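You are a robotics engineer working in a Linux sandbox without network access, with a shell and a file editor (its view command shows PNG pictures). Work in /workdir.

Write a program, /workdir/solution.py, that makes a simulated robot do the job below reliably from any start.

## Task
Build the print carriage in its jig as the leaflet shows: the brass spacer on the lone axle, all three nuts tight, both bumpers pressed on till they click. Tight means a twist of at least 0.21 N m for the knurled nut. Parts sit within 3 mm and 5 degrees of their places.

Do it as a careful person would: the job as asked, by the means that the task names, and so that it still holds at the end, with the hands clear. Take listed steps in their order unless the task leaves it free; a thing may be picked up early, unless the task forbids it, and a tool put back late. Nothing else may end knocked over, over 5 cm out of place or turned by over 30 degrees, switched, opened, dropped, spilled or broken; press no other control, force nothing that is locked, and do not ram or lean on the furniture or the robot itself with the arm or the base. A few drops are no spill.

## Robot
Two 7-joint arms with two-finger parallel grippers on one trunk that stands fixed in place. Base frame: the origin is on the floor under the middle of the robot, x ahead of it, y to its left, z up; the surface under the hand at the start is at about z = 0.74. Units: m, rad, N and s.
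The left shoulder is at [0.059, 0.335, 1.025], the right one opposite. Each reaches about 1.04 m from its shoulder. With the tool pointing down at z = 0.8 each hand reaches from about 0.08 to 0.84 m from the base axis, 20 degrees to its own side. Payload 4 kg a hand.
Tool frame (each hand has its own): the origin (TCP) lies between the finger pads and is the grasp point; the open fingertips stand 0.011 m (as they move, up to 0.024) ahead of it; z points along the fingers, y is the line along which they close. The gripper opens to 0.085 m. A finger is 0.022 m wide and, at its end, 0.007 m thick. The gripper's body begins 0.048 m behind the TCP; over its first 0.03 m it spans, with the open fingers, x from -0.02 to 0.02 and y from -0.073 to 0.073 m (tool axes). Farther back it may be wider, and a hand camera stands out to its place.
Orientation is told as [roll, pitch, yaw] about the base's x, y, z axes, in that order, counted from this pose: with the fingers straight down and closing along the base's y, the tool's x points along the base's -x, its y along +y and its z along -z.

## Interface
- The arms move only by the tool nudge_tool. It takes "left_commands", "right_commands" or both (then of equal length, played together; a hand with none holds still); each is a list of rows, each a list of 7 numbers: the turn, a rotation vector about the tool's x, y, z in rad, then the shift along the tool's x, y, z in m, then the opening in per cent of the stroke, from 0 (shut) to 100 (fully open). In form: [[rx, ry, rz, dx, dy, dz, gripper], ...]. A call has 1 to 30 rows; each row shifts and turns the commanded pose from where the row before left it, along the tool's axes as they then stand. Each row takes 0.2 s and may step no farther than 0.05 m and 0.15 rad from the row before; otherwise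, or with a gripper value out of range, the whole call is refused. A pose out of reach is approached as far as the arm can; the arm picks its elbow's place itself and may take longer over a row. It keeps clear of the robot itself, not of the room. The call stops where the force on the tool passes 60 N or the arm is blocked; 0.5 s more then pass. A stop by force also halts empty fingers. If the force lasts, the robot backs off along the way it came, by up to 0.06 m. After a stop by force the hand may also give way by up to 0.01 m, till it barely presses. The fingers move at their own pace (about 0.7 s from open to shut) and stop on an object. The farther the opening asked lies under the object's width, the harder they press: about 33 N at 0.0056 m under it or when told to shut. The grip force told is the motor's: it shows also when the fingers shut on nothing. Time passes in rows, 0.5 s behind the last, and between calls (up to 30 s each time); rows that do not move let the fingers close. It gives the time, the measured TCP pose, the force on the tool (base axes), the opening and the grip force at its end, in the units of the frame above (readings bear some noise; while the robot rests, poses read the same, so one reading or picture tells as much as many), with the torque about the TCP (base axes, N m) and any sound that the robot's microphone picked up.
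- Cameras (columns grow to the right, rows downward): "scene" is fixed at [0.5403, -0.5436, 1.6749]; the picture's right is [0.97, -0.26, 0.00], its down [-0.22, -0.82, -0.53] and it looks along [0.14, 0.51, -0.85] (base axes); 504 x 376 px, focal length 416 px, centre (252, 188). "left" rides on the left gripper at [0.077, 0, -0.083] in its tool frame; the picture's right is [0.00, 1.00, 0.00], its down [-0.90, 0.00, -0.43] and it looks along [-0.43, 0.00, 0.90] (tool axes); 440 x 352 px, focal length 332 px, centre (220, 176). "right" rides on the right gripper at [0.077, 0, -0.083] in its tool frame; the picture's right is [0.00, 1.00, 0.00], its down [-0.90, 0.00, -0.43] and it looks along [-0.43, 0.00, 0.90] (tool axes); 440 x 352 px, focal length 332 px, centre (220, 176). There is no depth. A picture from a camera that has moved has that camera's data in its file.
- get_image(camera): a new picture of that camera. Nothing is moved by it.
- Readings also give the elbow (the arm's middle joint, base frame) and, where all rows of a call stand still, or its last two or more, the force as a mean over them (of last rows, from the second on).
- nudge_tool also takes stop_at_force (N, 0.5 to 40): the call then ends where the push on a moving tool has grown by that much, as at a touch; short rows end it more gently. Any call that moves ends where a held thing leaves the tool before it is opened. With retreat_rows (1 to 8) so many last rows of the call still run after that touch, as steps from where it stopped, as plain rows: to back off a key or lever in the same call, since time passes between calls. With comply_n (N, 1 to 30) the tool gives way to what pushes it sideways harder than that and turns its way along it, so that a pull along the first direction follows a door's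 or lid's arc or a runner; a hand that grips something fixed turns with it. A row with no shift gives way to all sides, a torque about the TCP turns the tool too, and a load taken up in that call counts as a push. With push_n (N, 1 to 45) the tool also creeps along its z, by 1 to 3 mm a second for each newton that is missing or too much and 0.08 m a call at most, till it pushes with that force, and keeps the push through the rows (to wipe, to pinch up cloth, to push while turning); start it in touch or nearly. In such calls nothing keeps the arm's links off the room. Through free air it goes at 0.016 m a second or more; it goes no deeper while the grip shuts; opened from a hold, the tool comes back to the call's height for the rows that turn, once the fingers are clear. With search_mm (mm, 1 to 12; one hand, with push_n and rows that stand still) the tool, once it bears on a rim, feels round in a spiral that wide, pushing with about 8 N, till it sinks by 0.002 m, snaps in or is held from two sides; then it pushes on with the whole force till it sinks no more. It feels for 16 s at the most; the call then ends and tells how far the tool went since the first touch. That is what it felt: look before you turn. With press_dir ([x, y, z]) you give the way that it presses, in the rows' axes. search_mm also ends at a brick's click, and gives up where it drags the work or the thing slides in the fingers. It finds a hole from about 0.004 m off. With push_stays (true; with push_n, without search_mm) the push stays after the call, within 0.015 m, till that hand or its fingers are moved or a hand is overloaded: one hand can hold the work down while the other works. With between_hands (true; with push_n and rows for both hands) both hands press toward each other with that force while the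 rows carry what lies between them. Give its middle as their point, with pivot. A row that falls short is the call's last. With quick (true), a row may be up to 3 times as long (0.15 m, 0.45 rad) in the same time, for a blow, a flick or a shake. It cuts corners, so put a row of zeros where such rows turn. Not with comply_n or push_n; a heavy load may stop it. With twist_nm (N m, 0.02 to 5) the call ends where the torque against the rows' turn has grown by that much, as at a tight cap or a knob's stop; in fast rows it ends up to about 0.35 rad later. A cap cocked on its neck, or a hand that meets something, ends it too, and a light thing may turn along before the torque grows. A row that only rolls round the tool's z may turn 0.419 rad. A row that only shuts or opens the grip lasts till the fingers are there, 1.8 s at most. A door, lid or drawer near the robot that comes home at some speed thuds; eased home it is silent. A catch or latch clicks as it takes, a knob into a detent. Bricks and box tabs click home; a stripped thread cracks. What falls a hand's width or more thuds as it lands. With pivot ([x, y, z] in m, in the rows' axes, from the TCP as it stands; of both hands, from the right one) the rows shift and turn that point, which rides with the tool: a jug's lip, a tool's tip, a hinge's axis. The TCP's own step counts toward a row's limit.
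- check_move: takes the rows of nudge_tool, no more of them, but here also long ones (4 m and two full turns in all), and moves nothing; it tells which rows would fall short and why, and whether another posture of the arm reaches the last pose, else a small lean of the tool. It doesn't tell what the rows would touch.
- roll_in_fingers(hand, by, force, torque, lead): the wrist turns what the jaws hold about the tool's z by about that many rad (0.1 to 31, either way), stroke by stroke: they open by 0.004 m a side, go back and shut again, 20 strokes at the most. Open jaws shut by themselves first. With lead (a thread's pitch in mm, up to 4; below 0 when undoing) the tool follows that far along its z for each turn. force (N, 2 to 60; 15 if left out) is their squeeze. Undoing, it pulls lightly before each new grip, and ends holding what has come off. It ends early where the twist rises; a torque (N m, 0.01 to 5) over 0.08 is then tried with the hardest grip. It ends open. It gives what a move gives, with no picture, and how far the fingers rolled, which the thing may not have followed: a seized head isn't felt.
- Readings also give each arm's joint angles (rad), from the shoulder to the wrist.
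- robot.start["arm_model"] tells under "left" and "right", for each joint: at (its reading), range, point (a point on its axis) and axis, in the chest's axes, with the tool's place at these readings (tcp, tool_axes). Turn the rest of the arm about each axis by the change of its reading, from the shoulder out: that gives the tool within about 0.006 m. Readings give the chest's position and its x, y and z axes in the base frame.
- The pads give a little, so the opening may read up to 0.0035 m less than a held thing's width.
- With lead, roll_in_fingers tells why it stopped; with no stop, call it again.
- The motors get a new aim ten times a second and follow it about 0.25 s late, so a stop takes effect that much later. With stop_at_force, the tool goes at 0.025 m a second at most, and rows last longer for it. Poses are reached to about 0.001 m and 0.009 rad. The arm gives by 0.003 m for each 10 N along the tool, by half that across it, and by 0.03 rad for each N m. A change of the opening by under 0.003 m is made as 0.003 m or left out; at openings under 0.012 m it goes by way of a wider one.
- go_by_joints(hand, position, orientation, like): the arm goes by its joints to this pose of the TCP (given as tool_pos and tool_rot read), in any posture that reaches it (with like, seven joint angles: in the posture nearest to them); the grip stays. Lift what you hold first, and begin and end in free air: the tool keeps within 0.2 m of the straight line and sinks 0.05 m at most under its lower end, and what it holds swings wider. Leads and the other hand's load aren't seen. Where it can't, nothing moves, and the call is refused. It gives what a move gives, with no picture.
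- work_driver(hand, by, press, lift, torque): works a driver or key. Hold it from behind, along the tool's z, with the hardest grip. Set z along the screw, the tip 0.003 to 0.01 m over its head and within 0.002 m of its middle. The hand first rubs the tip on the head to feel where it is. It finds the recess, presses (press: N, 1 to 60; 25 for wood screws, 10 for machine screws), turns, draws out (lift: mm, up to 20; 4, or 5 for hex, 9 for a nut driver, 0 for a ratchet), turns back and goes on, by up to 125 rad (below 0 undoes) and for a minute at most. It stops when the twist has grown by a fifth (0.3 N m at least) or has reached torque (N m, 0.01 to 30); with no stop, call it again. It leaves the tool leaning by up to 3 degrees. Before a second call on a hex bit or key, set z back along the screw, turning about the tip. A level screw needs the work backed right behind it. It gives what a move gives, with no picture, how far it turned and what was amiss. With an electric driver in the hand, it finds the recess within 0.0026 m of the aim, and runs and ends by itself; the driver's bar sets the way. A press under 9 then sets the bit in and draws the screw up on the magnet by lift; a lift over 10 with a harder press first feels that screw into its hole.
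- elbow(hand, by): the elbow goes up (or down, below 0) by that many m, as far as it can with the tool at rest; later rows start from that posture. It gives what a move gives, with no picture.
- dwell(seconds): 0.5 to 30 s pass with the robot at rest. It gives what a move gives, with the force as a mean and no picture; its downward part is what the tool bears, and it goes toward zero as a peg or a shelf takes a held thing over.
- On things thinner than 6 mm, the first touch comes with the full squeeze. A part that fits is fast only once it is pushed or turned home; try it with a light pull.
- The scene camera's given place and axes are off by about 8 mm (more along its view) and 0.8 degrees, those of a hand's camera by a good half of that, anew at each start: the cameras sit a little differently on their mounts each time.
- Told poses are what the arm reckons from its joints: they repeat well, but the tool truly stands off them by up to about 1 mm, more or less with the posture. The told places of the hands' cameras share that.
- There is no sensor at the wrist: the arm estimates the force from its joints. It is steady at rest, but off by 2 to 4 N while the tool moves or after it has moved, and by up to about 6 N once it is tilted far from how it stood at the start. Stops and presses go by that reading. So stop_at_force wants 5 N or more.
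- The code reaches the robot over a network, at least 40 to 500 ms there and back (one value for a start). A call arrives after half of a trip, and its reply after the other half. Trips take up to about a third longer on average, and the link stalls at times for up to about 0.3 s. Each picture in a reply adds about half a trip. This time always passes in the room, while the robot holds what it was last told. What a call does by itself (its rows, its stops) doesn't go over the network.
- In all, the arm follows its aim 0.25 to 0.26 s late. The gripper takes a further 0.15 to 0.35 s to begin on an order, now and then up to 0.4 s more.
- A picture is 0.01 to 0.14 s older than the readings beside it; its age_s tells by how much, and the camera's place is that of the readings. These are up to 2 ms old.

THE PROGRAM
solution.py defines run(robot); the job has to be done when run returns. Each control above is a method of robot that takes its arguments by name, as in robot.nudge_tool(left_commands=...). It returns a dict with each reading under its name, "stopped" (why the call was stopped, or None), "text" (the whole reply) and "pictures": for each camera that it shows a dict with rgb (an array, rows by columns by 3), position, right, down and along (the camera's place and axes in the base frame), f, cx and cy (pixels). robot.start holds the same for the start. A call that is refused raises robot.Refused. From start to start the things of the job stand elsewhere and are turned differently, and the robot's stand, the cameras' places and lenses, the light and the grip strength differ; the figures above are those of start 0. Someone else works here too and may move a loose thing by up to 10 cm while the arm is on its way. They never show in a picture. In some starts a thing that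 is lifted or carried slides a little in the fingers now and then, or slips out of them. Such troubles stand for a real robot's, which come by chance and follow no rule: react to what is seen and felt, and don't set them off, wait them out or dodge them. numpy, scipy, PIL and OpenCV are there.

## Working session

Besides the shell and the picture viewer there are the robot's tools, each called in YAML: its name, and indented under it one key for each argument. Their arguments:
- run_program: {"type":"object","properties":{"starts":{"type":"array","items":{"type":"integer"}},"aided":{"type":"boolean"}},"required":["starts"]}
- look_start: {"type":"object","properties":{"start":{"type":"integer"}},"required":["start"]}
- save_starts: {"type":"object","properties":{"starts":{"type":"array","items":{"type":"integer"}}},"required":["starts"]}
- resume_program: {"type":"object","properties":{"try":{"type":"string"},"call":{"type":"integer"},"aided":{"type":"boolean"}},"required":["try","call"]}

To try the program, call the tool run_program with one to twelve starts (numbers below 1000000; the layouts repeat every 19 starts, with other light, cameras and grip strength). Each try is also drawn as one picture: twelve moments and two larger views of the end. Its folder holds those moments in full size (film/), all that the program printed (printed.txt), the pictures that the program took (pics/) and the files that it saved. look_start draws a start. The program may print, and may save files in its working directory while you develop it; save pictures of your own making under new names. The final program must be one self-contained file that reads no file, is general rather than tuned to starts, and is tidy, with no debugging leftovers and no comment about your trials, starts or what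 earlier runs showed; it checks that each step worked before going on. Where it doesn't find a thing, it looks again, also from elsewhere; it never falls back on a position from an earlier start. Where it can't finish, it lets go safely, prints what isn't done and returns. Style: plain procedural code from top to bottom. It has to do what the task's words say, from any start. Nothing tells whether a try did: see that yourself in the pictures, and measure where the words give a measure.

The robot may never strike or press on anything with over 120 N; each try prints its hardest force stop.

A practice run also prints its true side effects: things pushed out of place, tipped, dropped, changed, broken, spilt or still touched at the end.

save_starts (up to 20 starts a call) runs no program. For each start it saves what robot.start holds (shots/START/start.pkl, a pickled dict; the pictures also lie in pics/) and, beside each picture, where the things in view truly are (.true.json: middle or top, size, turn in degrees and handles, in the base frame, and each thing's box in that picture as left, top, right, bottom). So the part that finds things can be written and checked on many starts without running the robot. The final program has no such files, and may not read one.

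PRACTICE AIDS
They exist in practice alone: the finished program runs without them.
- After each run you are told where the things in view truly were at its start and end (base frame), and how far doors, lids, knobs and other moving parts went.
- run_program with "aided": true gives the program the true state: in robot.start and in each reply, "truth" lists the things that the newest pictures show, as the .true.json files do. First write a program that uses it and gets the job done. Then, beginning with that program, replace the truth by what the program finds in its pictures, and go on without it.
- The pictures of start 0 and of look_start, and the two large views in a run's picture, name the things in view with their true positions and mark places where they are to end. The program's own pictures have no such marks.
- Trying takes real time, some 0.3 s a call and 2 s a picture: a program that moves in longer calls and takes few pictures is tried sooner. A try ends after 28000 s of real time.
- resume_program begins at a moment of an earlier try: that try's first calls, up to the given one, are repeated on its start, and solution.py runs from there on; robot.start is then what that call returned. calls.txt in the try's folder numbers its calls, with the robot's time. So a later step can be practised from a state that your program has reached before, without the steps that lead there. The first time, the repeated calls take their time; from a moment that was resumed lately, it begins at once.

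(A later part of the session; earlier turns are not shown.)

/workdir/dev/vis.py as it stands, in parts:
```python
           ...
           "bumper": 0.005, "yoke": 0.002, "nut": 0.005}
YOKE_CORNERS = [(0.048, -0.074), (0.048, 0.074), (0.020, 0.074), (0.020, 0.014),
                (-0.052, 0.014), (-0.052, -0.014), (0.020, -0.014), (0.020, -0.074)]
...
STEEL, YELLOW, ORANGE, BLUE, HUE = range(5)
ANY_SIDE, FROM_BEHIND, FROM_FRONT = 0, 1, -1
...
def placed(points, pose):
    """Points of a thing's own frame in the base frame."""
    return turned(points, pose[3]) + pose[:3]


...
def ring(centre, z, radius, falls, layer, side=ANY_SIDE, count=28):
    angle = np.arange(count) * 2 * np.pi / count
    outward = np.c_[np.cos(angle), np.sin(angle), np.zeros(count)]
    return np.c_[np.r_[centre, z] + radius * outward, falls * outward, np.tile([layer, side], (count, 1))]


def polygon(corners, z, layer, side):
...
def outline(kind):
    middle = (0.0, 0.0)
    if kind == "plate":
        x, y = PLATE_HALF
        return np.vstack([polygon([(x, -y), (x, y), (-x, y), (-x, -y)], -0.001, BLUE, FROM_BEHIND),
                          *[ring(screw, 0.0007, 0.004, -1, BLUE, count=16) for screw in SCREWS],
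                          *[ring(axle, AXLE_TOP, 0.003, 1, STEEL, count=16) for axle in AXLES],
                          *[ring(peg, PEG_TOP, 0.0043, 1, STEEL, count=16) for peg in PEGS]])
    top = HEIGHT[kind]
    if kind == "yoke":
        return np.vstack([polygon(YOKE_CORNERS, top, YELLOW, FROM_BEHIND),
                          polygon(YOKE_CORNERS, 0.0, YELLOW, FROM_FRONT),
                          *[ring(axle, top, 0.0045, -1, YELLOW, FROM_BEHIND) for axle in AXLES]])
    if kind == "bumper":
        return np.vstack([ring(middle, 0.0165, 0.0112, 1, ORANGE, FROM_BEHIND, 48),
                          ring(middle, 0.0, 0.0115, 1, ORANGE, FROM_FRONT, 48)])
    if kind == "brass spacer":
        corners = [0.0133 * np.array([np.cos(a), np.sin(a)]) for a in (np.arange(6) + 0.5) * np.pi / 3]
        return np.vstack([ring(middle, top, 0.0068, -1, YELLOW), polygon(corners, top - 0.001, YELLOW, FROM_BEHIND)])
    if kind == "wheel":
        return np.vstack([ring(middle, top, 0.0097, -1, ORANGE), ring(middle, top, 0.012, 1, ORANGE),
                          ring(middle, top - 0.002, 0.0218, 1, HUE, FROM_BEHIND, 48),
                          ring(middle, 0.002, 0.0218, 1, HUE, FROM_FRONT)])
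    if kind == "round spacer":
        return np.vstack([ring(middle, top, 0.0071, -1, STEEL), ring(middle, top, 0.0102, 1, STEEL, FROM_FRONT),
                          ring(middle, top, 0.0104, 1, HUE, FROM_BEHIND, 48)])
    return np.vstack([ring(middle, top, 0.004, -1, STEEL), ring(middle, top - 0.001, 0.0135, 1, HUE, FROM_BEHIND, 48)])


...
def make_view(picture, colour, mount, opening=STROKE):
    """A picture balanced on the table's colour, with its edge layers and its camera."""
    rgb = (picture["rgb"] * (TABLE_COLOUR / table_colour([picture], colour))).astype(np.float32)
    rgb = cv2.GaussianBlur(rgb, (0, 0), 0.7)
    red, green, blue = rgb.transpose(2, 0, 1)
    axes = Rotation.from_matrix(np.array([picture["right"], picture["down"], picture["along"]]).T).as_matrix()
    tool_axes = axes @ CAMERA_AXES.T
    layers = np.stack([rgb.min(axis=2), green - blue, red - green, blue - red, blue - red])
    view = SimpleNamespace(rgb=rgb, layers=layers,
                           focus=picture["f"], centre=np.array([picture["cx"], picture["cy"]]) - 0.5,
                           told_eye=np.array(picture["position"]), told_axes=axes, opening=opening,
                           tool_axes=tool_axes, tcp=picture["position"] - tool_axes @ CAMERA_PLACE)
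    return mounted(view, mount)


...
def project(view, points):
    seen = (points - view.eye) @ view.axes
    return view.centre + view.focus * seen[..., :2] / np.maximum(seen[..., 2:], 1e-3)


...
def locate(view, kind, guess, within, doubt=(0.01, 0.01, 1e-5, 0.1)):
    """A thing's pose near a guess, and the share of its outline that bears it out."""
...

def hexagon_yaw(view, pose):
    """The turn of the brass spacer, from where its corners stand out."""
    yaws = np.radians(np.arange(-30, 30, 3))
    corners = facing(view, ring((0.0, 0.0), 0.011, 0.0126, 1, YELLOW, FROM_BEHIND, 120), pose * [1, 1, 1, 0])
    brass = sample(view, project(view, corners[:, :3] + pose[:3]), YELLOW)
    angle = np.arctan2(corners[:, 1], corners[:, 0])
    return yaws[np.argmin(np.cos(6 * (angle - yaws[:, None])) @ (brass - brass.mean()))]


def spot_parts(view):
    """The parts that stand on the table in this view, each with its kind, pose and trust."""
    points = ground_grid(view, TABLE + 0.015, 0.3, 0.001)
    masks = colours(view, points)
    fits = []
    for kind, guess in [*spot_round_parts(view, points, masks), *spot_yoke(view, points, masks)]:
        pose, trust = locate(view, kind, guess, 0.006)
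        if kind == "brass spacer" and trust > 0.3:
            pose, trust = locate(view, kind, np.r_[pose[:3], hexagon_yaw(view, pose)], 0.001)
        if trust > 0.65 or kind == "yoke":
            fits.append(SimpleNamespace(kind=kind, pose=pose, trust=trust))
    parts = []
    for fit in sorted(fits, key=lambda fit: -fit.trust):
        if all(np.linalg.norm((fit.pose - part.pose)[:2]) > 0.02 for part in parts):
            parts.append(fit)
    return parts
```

View /workdir/dev/a.png

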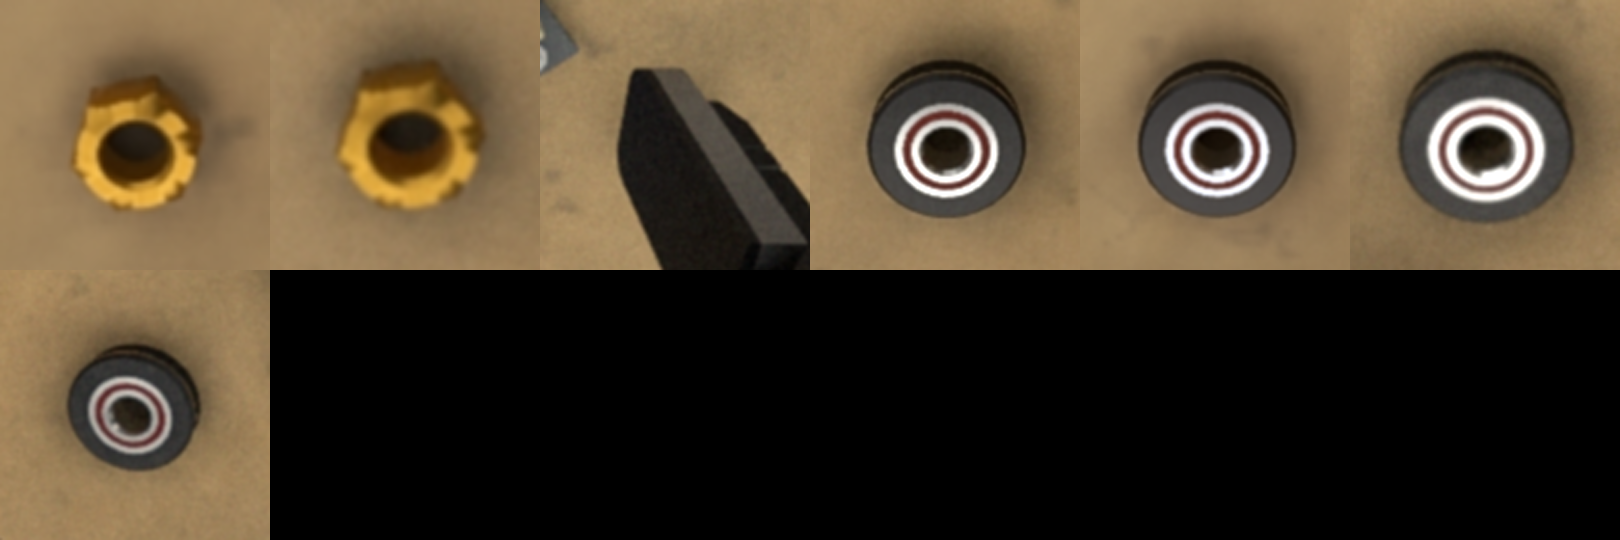

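View /workdir/dev/b.png

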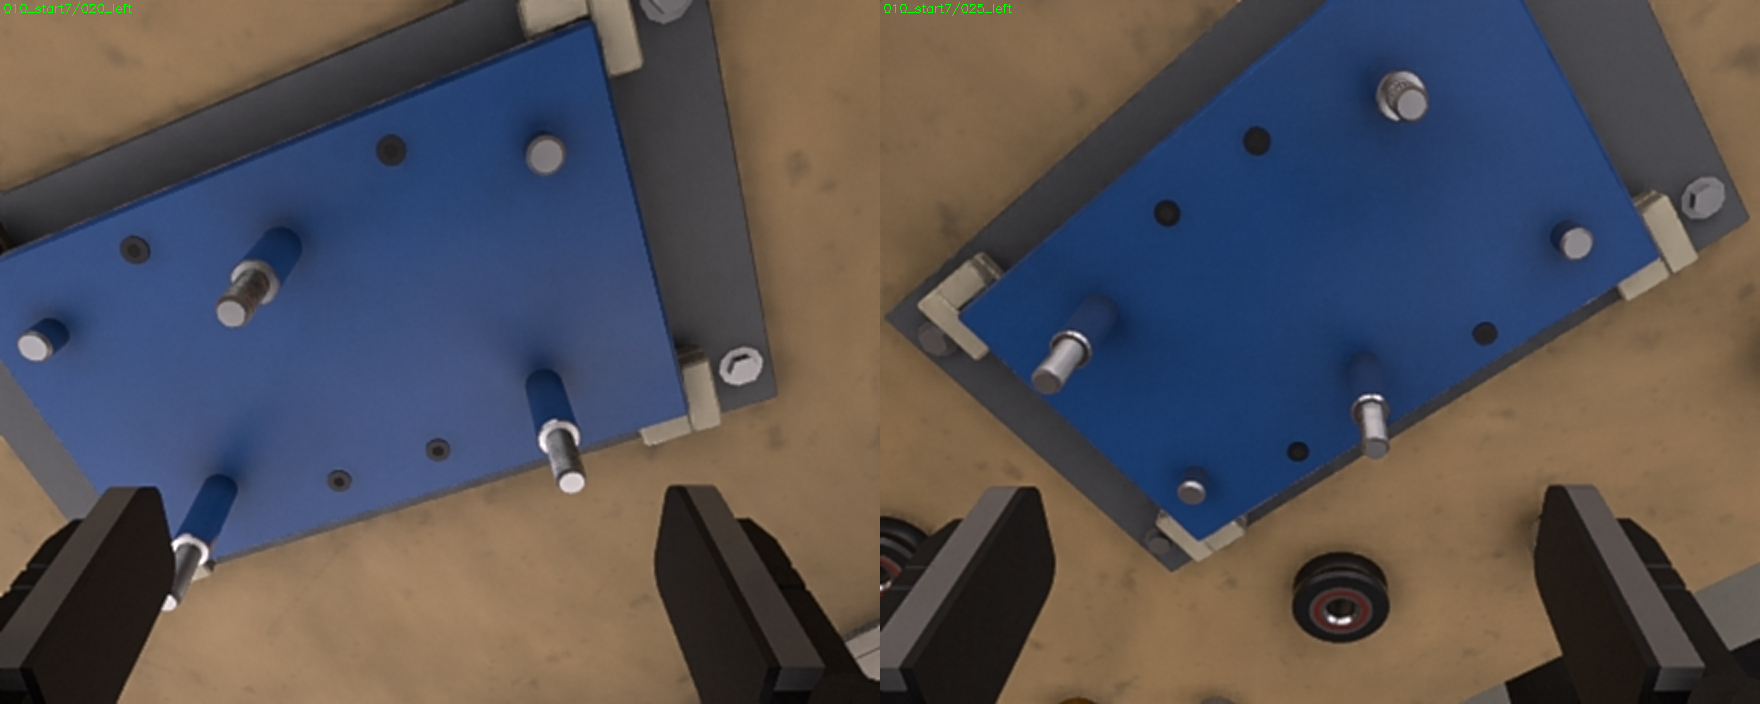

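```bash
cd /workdir; python3 - <<'E'
import re
p='src/b_vision.py'; s=open(p).read()
s=s.replace("layers = np.stack([rgb.min(axis=2), green - blue, red - green, blue - red, blue - red])",
 "layers = np.stack([rgb.min(axis=2), 0.9 * green - 1.3 * blue, red - green, blue - red, blue - red])")
a=s.index("def hexagon_yaw"); b=s.index("def spot_parts")
s=s[:a]+'''def hexagon_yaw(view, pose):
    """The turn of the brass spacer at which its silhouette covers the most brass."""
    brass = np.clip(view.layers[YELLOW], 0, 30) - 15
    corners = [(*corner, z) for corner in HEXAGON for z in (0.001, 0.010)]

    def cover(yaw):
        hull = cv2.convexHull((16 * project(view, placed(corners, np.r_[pose[:3], yaw]))).astype(np.int32))
        return np.sum(brass * cv2.fillConvexPoly(np.zeros(brass.shape, np.uint8), hull, 255, cv2.LINE_AA, 4))

    return max(np.radians(np.arange(-30, 30, 3)), key=cover)


'''+s[b:]
s=s.replace('''        corners = [0.0133 * np.array([np.cos(a), np.sin(a)]) for a in (np.arange(6) + 0.5) * np.pi / 3]
        return np.vstack([ring(middle, top, 0.0068, -1, YELLOW), polygon(corners, top - 0.001, YELLOW, FROM_BEHIND)])
''','''        return np.vstack([ring(middle, top, 0.0068, -1, YELLOW), ring(middle, top, 0.0118, 1, YELLOW, FROM_BEHIND)])
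''')
s=s.replace('''        if kind == "brass spacer" and trust > 0.3:
            pose, trust = locate(view, kind, np.r_[pose[:3], hexagon_yaw(view, pose)], 0.001)
        if trust > 0.65 or kind == "yoke":
''','''        if kind == "brass spacer":
            pose[3] = hexagon_yaw(view, pose)
        if trust > {"wheel": 0.45, "yoke": 0.0}.get(kind, 0.65):
''')
s=s.replace("ring(middle, 0.0165, 0.0112, 1, ORANGE, FROM_BEHIND, 48)","ring(middle, 0.0165, 0.01105, 1, ORANGE, FROM_BEHIND, 48)").replace("ring(middle, 0.0, 0.0115, 1, ORANGE","ring(middle, 0.0, 0.01135, 1, ORANGE")
open(p,'w').write(s)
p='src/a_head.py'; s=open(p).read()
s=s.replace("YOKE_CORNERS = [","HEXAGON = [(0.0133 * np.cos(angle), 0.0133 * np.sin(angle)) for angle in np.radians(range(30, 360, 60))]\nYOKE_CORNERS = [")
open(p,'w').write(s)
E
cat src/a_head.py src/b_vision.py > dev/vis.py; python3 dev/t_v2.py; python3 dev/t_v3.py
```

```text
brass spacer 18 [[0.67, 0.71, 0.84, 0.96, 0.98], [0.33, 0.75, 1.6, 2.11, 2.39], [-4.0, -4.0, 2.0, 5.9, 24.0]]
round spacer 32 [[0.67, 0.85, 0.94, 1.0, 1.0], [0.4, 0.65, 1.51, 2.54, 3.61], [-0.0, -0.0, 0.0, 0.0, 0.0]]
bumper 50 [[0.84, 0.95, 1.0, 1.0, 1.0], [0.21, 0.63, 1.47, 2.88, 3.95], [-0.0, -0.0, -0.0, 0.0, 0.0]]
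nut 69 [[0.67, 0.87, 1.0, 1.0, 1.0], [0.08, 0.4, 1.08, 2.25, 4.28], [-0.0, -0.0, -0.0, 0.0, 0.0]]
wheel 45 [[0.47, 0.54, 0.96, 1.0, 1.0], [0.23, 0.58, 1.16, 2.54, 4.15], [-0.0, -0.0, 0.0, 0.0, 0.0]]
yoke 10 [[0.6, 0.71, 0.82, 0.99, 1.0], [1.07, 1.34, 2.1, 5.15, 5.51], [-0.62, -0.46, -0.33, 0.28, 0.56]]
5 ['010_start21 left 1 yoke/yoke 29 0.05', '010_start48 right 4 yoke/yoke 28 0.14', '009_start16 left 2 yoke/yoke 39 0.08', '009_start16 right 1 yoke/yoke 50 0.27', '009_start16 right 3 yoke/yoke 24 0.10']
8 ['010_start0 left 3 wheel', '010_start7 right 1 wheel', '010_start12 left 1 wheel', '010_start12 right 1 wheel', '010_start12 right 2 brass spacer', '010_start21 left 0 wheel', '010_start28 right 1 brass spacer', '010_start48 left 0 wheel']
{'010_start0': 12, '010_start7': 12, '010_start12': 12, '010_start21': 12, '010_start28': 11, '010_start48': 10, '009_start16': 12} 0.2608021970779177
brass spacer 2.0 0.88
brass spacer 4.0 0.93
yoke -0.2 0.99
yoke 0.2 0.89
('brass spacer', (0.0, 0.012, 1.0, 0.0, 1.0)) 2 along fall mm [0.14 0.15 0.15] share [0.94 0.96]
('brass spacer', (0.0, 0.012, 1.0, 1.0, 0.0)) 2 along fall mm [-0.24 -0.19 -0.15] share [0.94 0.97]
('bumper', (0.011, 0.0165, 2.0, 1.0, 0.0)) 8 along fall mm [nan nan nan] share [0. 0.]
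('bumper', (0.0111, 0.0165, 2.0, 1.0, 0.0)) 8 along fall mm [-0.07  0.01  0.1 ] share [1. 1.]
('bumper', (0.0113, 0.0, 2.0, -1.0, 0.0)) 8 along fall mm [nan nan nan] share [0. 0.]
('bumper', (0.0114, 0.0, 2.0, -1.0, 0.0)) 8 along fall mm [-0.13 -0.03  0.07] share [0.97 1.  ]
('nut', (0.004, 0.018, 0.0, 0.0, 0.0)) 13 along fall mm [-0.16 -0.04  0.09] share [1. 1.]
('nut', (0.0135, 0.017, 4.0, 1.0, 0.0)) 13 along fall mm [-0.15 -0.05  0.04] share [0.86 0.96]
('round spacer', (0.0071, 0.012, 0.0, 0.0, 0.0)) 4 along fall mm [0.03 0.06 0.15] share [0.68 0.75]
('round spacer', (0.0102, 0.012, 0.0, -1.0, 0.0)) 4 along fall mm [-0.05 -0.01  0.11] share [0.95 1.  ]
('round spacer', (0.0104, 0.012, 4.0, 1.0, 0.0)) 4 along fall mm [-0.02 -0.01  0.02] share [1. 1.]
('wheel', (0.0097, 0.015, 2.0, 0.0, 0.0)) 3 along fall mm [-0.04  0.02  0.03] share [1. 1.]
('wheel', (0.012, 0.015, 2.0, 0.0, 0.0)) 3 along fall mm [-0.17 -0.1  -0.1 ] share [1. 1.]
('wheel', (0.0218, 0.002, 4.0, -1.0, 0.0)) 3 along fall mm [0.04 0.16 0.21] share [0.67 0.67]
('wheel', (0.0218, 0.013, 4.0, 1.0, 0.0)) 3 along fall mm [-0.01  0.01  0.07] share [1. 1.]
('yoke', (0.0, 0.0, 1.0, -1.0, 0.0)) 2 along fall mm [-0.37 -0.24 -0.11] share [0.61 0.72]
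('yoke', (0.0, 0.01, 1.0, 1.0, 0.0)) 2 along fall mm [-0.04 -0.03 -0.02] share [0.99 1.  ]
round spacer 4 [0.13 0.18 0.88] [0.55 0.69 0.03] [-0.42 -0.74  0.84]
wheel 3 [0.4  0.01 0.98] [0.42 0.24 0.01] [-0.17 -0.23  0.97]
bumper 8 [ 0.31 -0.3   1.  ] [0.26 0.75 0.  ] [-0.13 -1.9   1.  ]
nut 13 [-0.49 -0.28  0.99] [0.49 0.83 0.01] [-1.25 -2.15  0.96]
brass spacer 2 [ 0.06 -0.21  0.91] [0.93 0.14 0.02] [-0.87 -0.36  0.88]
yoke 2 [-1.81 -0.19  0.94] [0.15 1.26 0.05] [-1.96 -1.44  0.89]
numpy/lib/_nanfunctions_impl.py:1406: RuntimeWarning: All-NaN slice encountered
  return _nanquantile_unchecked(
```

View /workdir/dev/a.png

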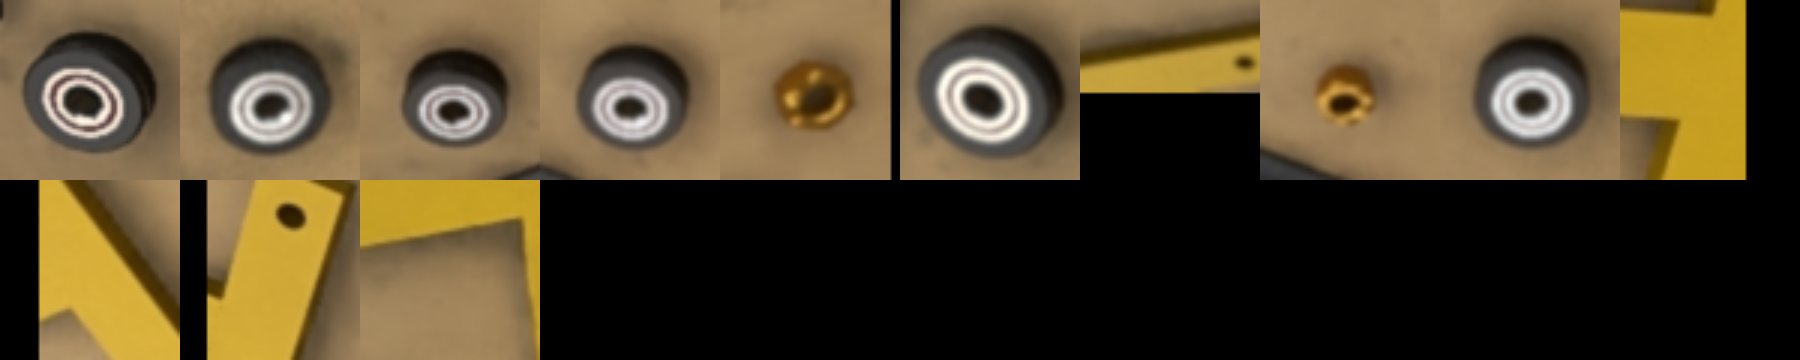

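```bash
cd /workdir; python3 - <<'E'
p='src/b_vision.py'; s=open(p).read()
s=s.replace('''ring(middle, top, 0.012, 1, ORANGE),
''','''ring(middle, top, 0.0119, 1, ORANGE),
                          ring(middle, top, 0.0073, -1, STEEL), ring(middle, top, 0.0142, 1, STEEL),
''')
s=s.replace('{"wheel": 0.45, "yoke": 0.0}','{"brass spacer": 0.5, "wheel": 0.4, "yoke": 0.0}')
s=s.replace("ring(middle, top, 0.0068, -1, YELLOW), ring(middle, top, 0.0118,","ring(middle, top, 0.0067, -1, YELLOW), ring(middle, top, 0.0116,")
s=s.replace("0.01105","0.011").replace("0.01135","0.0113")
s=s.replace('''                          polygon(YOKE_CORNERS, 0.0, YELLOW, FROM_FRONT),
''','''                          polygon(YOKE_CORNERS, 0.0005, YELLOW, FROM_FRONT),
''')
open(p,'w').write(s)
E
cat src/a_head.py src/b_vision.py > dev/vis.py; python3 dev/t_v2.py; python3 dev/t_v3.py 2>&1 | grep -E "wheel|yoke"
```

```text
brass spacer 19 [[0.6, 0.71, 0.85, 1.0, 1.0], [0.24, 0.64, 1.61, 2.13, 2.41], [-1.0, -1.0, 2.0, 6.2, 24.0]]
round spacer 32 [[0.67, 0.85, 0.94, 1.0, 1.0], [0.4, 0.65, 1.51, 2.54, 3.61], [-0.0, -0.0, 0.0, 0.0, 0.0]]
bumper 50 [[0.84, 0.93, 1.0, 1.0, 1.0], [0.21, 0.62, 1.48, 2.89, 3.93], [-0.0, -0.0, 0.0, 0.0, 0.0]]
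nut 69 [[0.67, 0.87, 1.0, 1.0, 1.0], [0.08, 0.4, 1.08, 2.25, 4.28], [-0.0, -0.0, -0.0, 0.0, 0.0]]
wheel 52 [[0.46, 0.57, 0.88, 0.97, 1.0], [0.14, 0.53, 1.08, 2.21, 5.16], [-0.0, -0.0, 0.0, 0.0, 0.0]]
yoke 10 [[0.74, 0.76, 0.88, 0.99, 1.0], [1.14, 1.37, 2.1, 4.85, 5.33], [-0.46, -0.45, -0.33, 0.22, 0.56]]
5 ['010_start21 left 1 yoke/yoke 29 0.04', '010_start48 right 4 yoke/yoke 28 0.17', '009_start16 left 2 yoke/yoke 39 0.10', '009_start16 right 1 yoke/yoke 51 0.27', '009_start16 right 3 yoke/yoke 24 0.10']
2 ['010_start21 left 0 wheel', '010_start28 right 1 brass spacer']
{'010_start0': 12, '010_start7': 12, '010_start12': 12, '010_start21': 12, '010_start28': 11, '010_start48': 12, '009_start16': 12} 0.2609182539440337
yoke -0.2 0.99
yoke 0.2 0.92
('wheel', (0.0073, 0.015, 0.0, 0.0, 0.0)) 3 along fall mm [-0.06  0.01  0.1 ] share [0.86 0.89]
('wheel', (0.0097, 0.015, 2.0, 0.0, 0.0)) 3 along fall mm [-0.03  0.02  0.03] share [1. 1.]
('wheel', (0.0119, 0.015, 2.0, 0.0, 0.0)) 3 along fall mm [-0.08 -0.02  0.  ] share [1. 1.]
('wheel', (0.0142, 0.015, 0.0, 0.0, 0.0)) 3 along fall mm [-0.06 -0.    0.07] share [1. 1.]
('wheel', (0.0218, 0.002, 4.0, -1.0, 0.0)) 3 along fall mm [0.17 0.19 0.26] share [0.7  0.82]
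('wheel', (0.0218, 0.013, 4.0, 1.0, 0.0)) 3 along fall mm [-0.01  0.02  0.06] share [1. 1.]
('yoke', (0.0, 0.0005, 1.0, -1.0, 0.0)) 2 along fall mm [-0.3 -0.2 -0.1] share [0.75 0.85]
('yoke', (0.0, 0.01, 1.0, 1.0, 0.0)) 2 along fall mm [-0.04 -0.03 -0.02] share [0.98 0.99]
wheel 3 [0.43 0.01 0.96] [0.42 0.23 0.01] [-0.15 -0.22  0.95]
yoke 2 [-1.8  -0.19  0.95] [0.15 1.25 0.03] [-1.95 -1.44  0.92]
```

```bash
cd /workdir
grep -n "push_n\|roll_in" runs/00[4-7]_start*/solution.py | cut -c1-220 | head -20; grep -h -i -A1 "snap\|search\|felt\|rolled" runs/00[4-7]_start*/printed.txt | cut -c1-700 | head -24
```

```text
runs/004_start0/solution.py:63:        still(h,0,2,'push',push_n=12,search_mm=4); snap(h,a)
runs/004_start0/solution.py:74:        still(h,0,2,'push',push_n=f,search_mm=4); snap(h,a)
runs/005_start2/solution.py:64:        still(h,0,2,'push',push_n=12,search_mm=4)
runs/005_start2/solution.py:77:    still(h,0,2,'push',push_n=12,search_mm=4); snap(h,C)
runs/005_start2/solution.py:84:    still(h,0,2,'push',push_n=8,search_mm=3); snap(h,a)
runs/005_start2/solution.py:86:        call('roll_in_fingers',tag='roll',hand=h,by=31,lead=1.25,torque=0.3); snap(h,a)
runs/006_start2/solution.py:72:            r=call('roll_in_fingers',tag='roll',hand=h,by=31,lead=1.25,torque=0.3,force=force); snap(h,a)
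runs/007_start2/solution.py:63:        r=call('roll_in_fingers',tag='roll %s'%t,hand=h,by=6,lead=1.25,torque=t); snap(h,a)
push right [0.6038, 0.0578, 0.7933] [0.002, 0.007, -0.005] F [0.0, 0.9, 1.7] [-0.03, 0.01, -0.12] w 0.0226 32.6 163.2 ['the right tool went since the first touch: [-0.0015, -0.0004, -0.01]', 'heard: snap', 'stopped in row 2 (right hand): it sank and bears again, or is held from two sides; the commanded pose is now the measured one']
   truth [('end bumper', [0.604, 0.058, 0.774], -18.0, 0)]
--
push right [0.6046, -0.0986, 0.7883] [-0.004, -0.002, 0.008] F [-3.0, 0.4, 3.2] [-0.2, -0.28, 0.08] w 0.0226 32.8 183.3 ['the right tool went since the first touch: [-0.0005, -0.0002, -0.0133]', 'heard: snap', 'stopped in row 2 (right hand): it sank and bears again, or is held from two sides; the commanded pose is now the measured one']
   truth [('end bumper', [0.604, -0.098, 0.774], -163.0, 0)]
--
roll right [0.4162, 0.0888, 0.7873] [-0.009, -0.005, 0.098] F [1.1, 1.4, 1.3] [-0.22, 0.15, 0.13] w 0.0 22.9 240.0 ['fingers rolled: 0.0', 'strokes: 0', 'stopped: the jaws are shut, and hold nothing']
   truth [('guide wheel', [0.454, 0.08, 0.783], 25.0, 0), ('hex wheel spacer', [0.454, 0.08, 0.77], 120.0, 0)]
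roll right [0.4162, 0.0888, 0.7873] [-0.009, -0.005, 0.098] F [1.0, 1.3, 1.3] [-0.23, 0.16, 0.17] w 0.0 23.3 242.8 ['fingers rolled: 0.0', 'strokes: 0', 'stopped: the jaws are shut, and hold nothing']
   truth [('guide wheel', [0.454, 0.08, 0.783], 25.0, 0), ('hex wheel spacer', [0.454, 0.08, 0.77], 120.0, 0)]
roll right [0.4162, 0.0888, 0.7873] [-0.009, -0.005, 0.098] F [1.0, 1.3, 1.3] [-0.24, 0.14, 0.12] w 0.0 23.3 245.5 ['fingers rolled: 0.0', 'strokes: 0', 'stopped: the jaws are shut, and hold nothing']
   truth [('guide wheel', [0.454, 0.08, 0.783], 25.0, 0), ('hex wheel spacer', [0.454, 0.08, 0.77], 120.0, 0)]
roll right [0.4162, 0.0888, 0.7873] [-0.009, -0.005, 0.098] F [0.9, 1.3, 1.2] [-0.23, 0.12, 0.14] w 0.0 23.0 248.3 ['fingers rolled: 0.0', 'strokes: 0', 'stopped: the jaws are shut, and hold nothing']
   truth [('guide wheel', [0.454, 0.08, 0.783], 25.0, 0), ('hex wheel spacer', [0.454, 0.08, 0.77], 120.0, 0)]
--
roll right [0.4533, 0.0803, 0.8389] [-0.008, 0.005, 0.876] F [1.9, -0.8, 0.3] [-0.03, 0.33, 0.03] w 0.0411 0.0 300.6 ['fingers rolled: 17.977', 'strokes: 6']
   truth [('guide wheel', [0.455, 0.08, 0.783], 24.0, 0), ('hex wheel spacer', [0.455, 0.08, 0.77], 120.0, 0), ('knurled nut', [0.454, 0.08, 0.818], 155.0, 0)]
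--
roll right [0.4539, 0.0808, 0.8362] [0.0, 0.011, 0.705] F [1.6, -1.0, 1.0] [0.06, 0.27, -0.09] w 0.0411 0.1 361.1 ['fingers rolled: 12.741', 'strokes: 5']
   truth [('guide wheel', [0.455, 0.08, 0.783], 24.0, 0), ('hex wheel spacer', [0.455, 0.08, 0.77], 120.0, 0), ('knurled nut', [0.454, 0.08, 0.815], 146.0, 0)]
--
roll right [0.4537, 0.0805, 0.8355] [0.007, -0.004, -2.3] F [2.4, 0.4, 1.5] [-0.17, 0.36, -0.04] w 0.0411 0.1 412.1 ['fingers rolled: 6.964', 'strokes: 5', 'stopped: the twist at the wrist rose to the torque asked for']
   truth [('guide wheel', [0.455, 0.08, 0.783], 24.0, 0), ('hex wheel spacer', [0.455, 0.08, 0.77], 120.0, 0), ('knurled nut', [0.454, 0.08, 0.814], 93.0, 0)]
--
```

```bash
cd /workdir; grep -h "^push" runs/00[45]_start*/printed.txt | cut -c1-520 | head -12; sed -n 66,92p runs/005_start2/solution.py; grep -h "^roll" runs/007_start2/printed.txt | cut -c1-400; grep -h "stopped" runs/00[4-7]_start*/printed.txt | grep -v "^push\|^roll" | cut -c1-420 | head -5
```

```text
push left [0.6035, -0.0195, 0.7901] [-0.002, 0.0, -0.002] F [-2.6, -0.2, 2.5] [0.09, -0.28, 0.03] w 0.0229 32.8 19.6 ['the left tool went since the first touch: [-0.0005, 0.0006, -0.0296]', 'stopped in row 2 (left hand): it sank and bears again, or is held from two sides; the commanded pose is now the measured one']
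push left [0.6744, 0.0376, 0.7888] [0.001, -0.005, 0.002] F [-0.4, 1.7, 1.1] [-0.29, -0.22, -0.07] w 0.0204 32.8 40.4 ['the left tool went since the first touch: [-0.0014, -0.0001, -0.0307]', 'stopped in row 2 (left hand): it sank and bears again, or is held from two sides; the commanded pose is now the measured one']
push left [0.6632, -0.0549, 0.8127] [-0.021, -0.014, -0.004] F [-1.3, -0.3, 1.3] [0.01, -0.37, 0.08] w 0.0204 32.6 61.0 ['the left tool went since the first touch: [-0.0014, 0.0024, -0.0204]', 'stopped in row 2 (left hand): it sank and bears again, or is held from two sides; the commanded pose is now the measured one']
push left [0.6023, -0.0195, 0.8008] [0.002, -0.017, 0.005] F [-1.4, 0.6, 0.0] [-0.16, -0.45, -0.06] w 0.044 32.7 86.4 ['the left tool went since the first touch: [-0.0019, 0.0014, -0.0001]', 'stopped in row 2 (left hand): it sank and bears again, or is held from two sides; the commanded pose is now the measured one']
push left [0.6729, 0.0381, 0.7995] [-0.005, -0.021, 0.003] F [1.4, -0.1, 0.8] [-0.05, -0.04, -0.19] w 0.0437 32.2 112.3 ['the left tool went since the first touch: [-0.0013, -0.0001, -0.0001]', 'stopped in row 2 (left hand): it sank and bears again, or is held from two sides; the commanded pose is now the measured one']
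push left [0.6989, -0.0083, 0.7877] [0.006, 0.002, 0.014] F [-0.1, -0.8, 2.6] [0.03, -0.25, -0.04] w 0.0433 32.3 138.4 ['the left tool went since the first touch: [0.0011, -0.0064, -0.0249]', 'stopped in row 2 (left hand): it sank and bears again, or is held from two sides; the commanded pose is now the measured one']
push right [0.6038, 0.0578, 0.7933] [0.002, 0.007, -0.005] F [0.0, 0.9, 1.7] [-0.03, 0.01, -0.12] w 0.0226 32.6 163.2 ['the right tool went since the first touch: [-0.0015, -0.0004, -0.01]', 'heard: snap', 'stopped in row 2 (right hand): it sank and bears again, or is held from two sides; the commanded pose is now the measured one']
push right [0.6046, -0.0986, 0.7883] [-0.004, -0.002, 0.008] F [-3.0, 0.4, 3.2] [-0.2, -0.28, 0.08] w 0.0226 32.8 183.3 ['the right tool went since the first touch: [-0.0005, -0.0002, -0.0133]', 'heard: snap', 'stopped in row 2 (right hand): it sank and bears again, or is held from two sides; the commanded pose is now the measured one']
push left [0.454, 0.0785, 0.789] [0.007, -0.007, 0.002] F [8.4, 9.1, 5.5] [0.03, 0.51, 0.09] w 0.0229 30.8 36.4 ['the left tool went since the first touch: [-0.0009, -0.001, -0.0005]']
push left [0.5175, 0.1372, 0.788] [0.0, 0.0, -0.002] F [-0.5, 1.6, 2.0] [-0.22, -0.07, 0.01] w 0.0204 30.8 59.5 ['the left tool went since the first touch: [-0.0016, 0.0049, -0.051]', 'stopped in row 2 (left hand): it sank and bears again, or is held from two sides; the commanded pose is now the measured one']
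push left [0.5232, 0.021, 0.7884] [0.005, -0.017, 0.039] F [12.9, 6.9, 7.1] [0.14, 0.25, -0.09] w 0.0204 30.6 96.7 ['the left tool went since the first touch: [-0.002, -0.001, -0.0018]']
push left [0.4481, 0.0767, 0.8171] [0.009, 0.009, -0.009] F [1.2, 1.1, -1.6] [-0.06, 0.39, 0.01] w 0.0437 30.3 118.9 ['the left tool went since the first touch: [0.0014, 0.0023, -0.0202]', 'stopped in row 2 (left hand): it sank and bears again, or is held from two sides; the commanded pose is now the measured one']
        still(h,g); go(h,[*pose(h)[0][:2],0.86],g=g)
    go(h,[0.45,0.4,0.95])
    h='right'
    y=of('wheel yoke')[0]; yaw=np.radians((y['yaw']+90+90)%180-90); flip=abs((y['yaw']+90+180)%360-180)>90
    stem=np.radians(y['yaw']-90); u=np.array([np.cos(stem),np.sin(stem)])
    print('yoke',y,yaw,flip)
    d=pick(h,np.array(y['centre'][:2])-0.003*u,.03,yaw)
    snap(h)
    py=np.pi*0.999 if flip else 0
    go(h,[*(C+[.003,0]),0.88],(0,0,py),g=0,tag='hi')
    go(h,[*(C+[.003,0]),0.815+d+0.004],(0,0,py),g=0,step=0.01,tag='over'); snap(h,C)
    still(h,0,2,'push',push_n=12,search_mm=4); snap(h,C)
    still(h,50); go(h,[*pose(h)[0][:2],0.88],(0,0,py),g=50); snap(h,C)
    go(h,[*pose(h)[0][:2],0.88],(0,0,py/2),g=50)
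    t=of('knurled nut')[0]
    d=pick(h,t['centre'][:2],.028,0,0.005); a=A[0]
    go(h,[*a,0.88],g=0)
    go(h,[*a,0.815+d+0.004],g=0,step=0.01,tag='over'); snap(h,a)
    still(h,0,2,'push',push_n=8,search_mm=3); snap(h,a)
    for i in range(4):
        call('roll_in_fingers',tag='roll',hand=h,by=31,lead=1.25,torque=0.3); snap(h,a)
    print('\n'*3000)
roll 0.3 right [0.5246, 0.022, 0.8332] [0.009, -0.007, -0.152] F [2.4, -2.0, 0.0] [0.14, 0.28, -0.02] w 0.0411 0.0 696.2 ['fingers rolled: 0.035', 'strokes: 2', 'stopped: the twist at the wrist rose to the torque asked for']
roll 0.4 right [0.5247, 0.0219, 0.833] [0.005, -0.007, -0.286] F [2.2, -0.5, 0.6] [-0.02, 0.39, 0.04] w 0.0411 0.0 708.9 ['fingers rolled: 0.14', 'strokes: 2', 'stopped: the twist at the wrist rose to the torque asked for']
roll 0.5 right [0.5228, 0.0224, 0.8311] [-0.002, 0.003, -3.124] F [1.9, 0.3, 0.6] [-0.22, 0.33, 0.0] w 0.0414 0.1 743.0 ['fingers rolled: 6.004', 'strokes: 4']
roll 0.7 right [0.5231, 0.0221, 0.8308] [-0.002, 0.002, 2.103] F [1.7, 0.8, 0.8] [-0.17, 0.35, -0.03] w 0.0414 0.1 775.5 ['fingers rolled: 3.63', 'strokes: 4', 'stopped: it turns too hard, or the strokes slip, at about 0.61 N m']
down right [0.4544, 0.0803, 0.8418] [0.0, -0.002, 0.0] F [1.5, 0.3, 1.0] [-0.11, 0.28, 0.06] w 0.0266 30.7 233.6 ["stopped in row 7 (right hand): the force on the tool changed by as much as was asked; the commanded pose now lies on the row's line, as far along as the tool got"]
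down right [0.5247, 0.0221, 0.8402] [0.0, 0.002, 0.002] F [1.0, 0.8, 2.7] [-0.19, 0.22, 0.11] w 0.0266 30.8 437.0 ["stopped in row 6 (right hand): the force on the tool changed by as much as was asked; the commanded pose now lies on the row's line, as far along as the tool got"]
```

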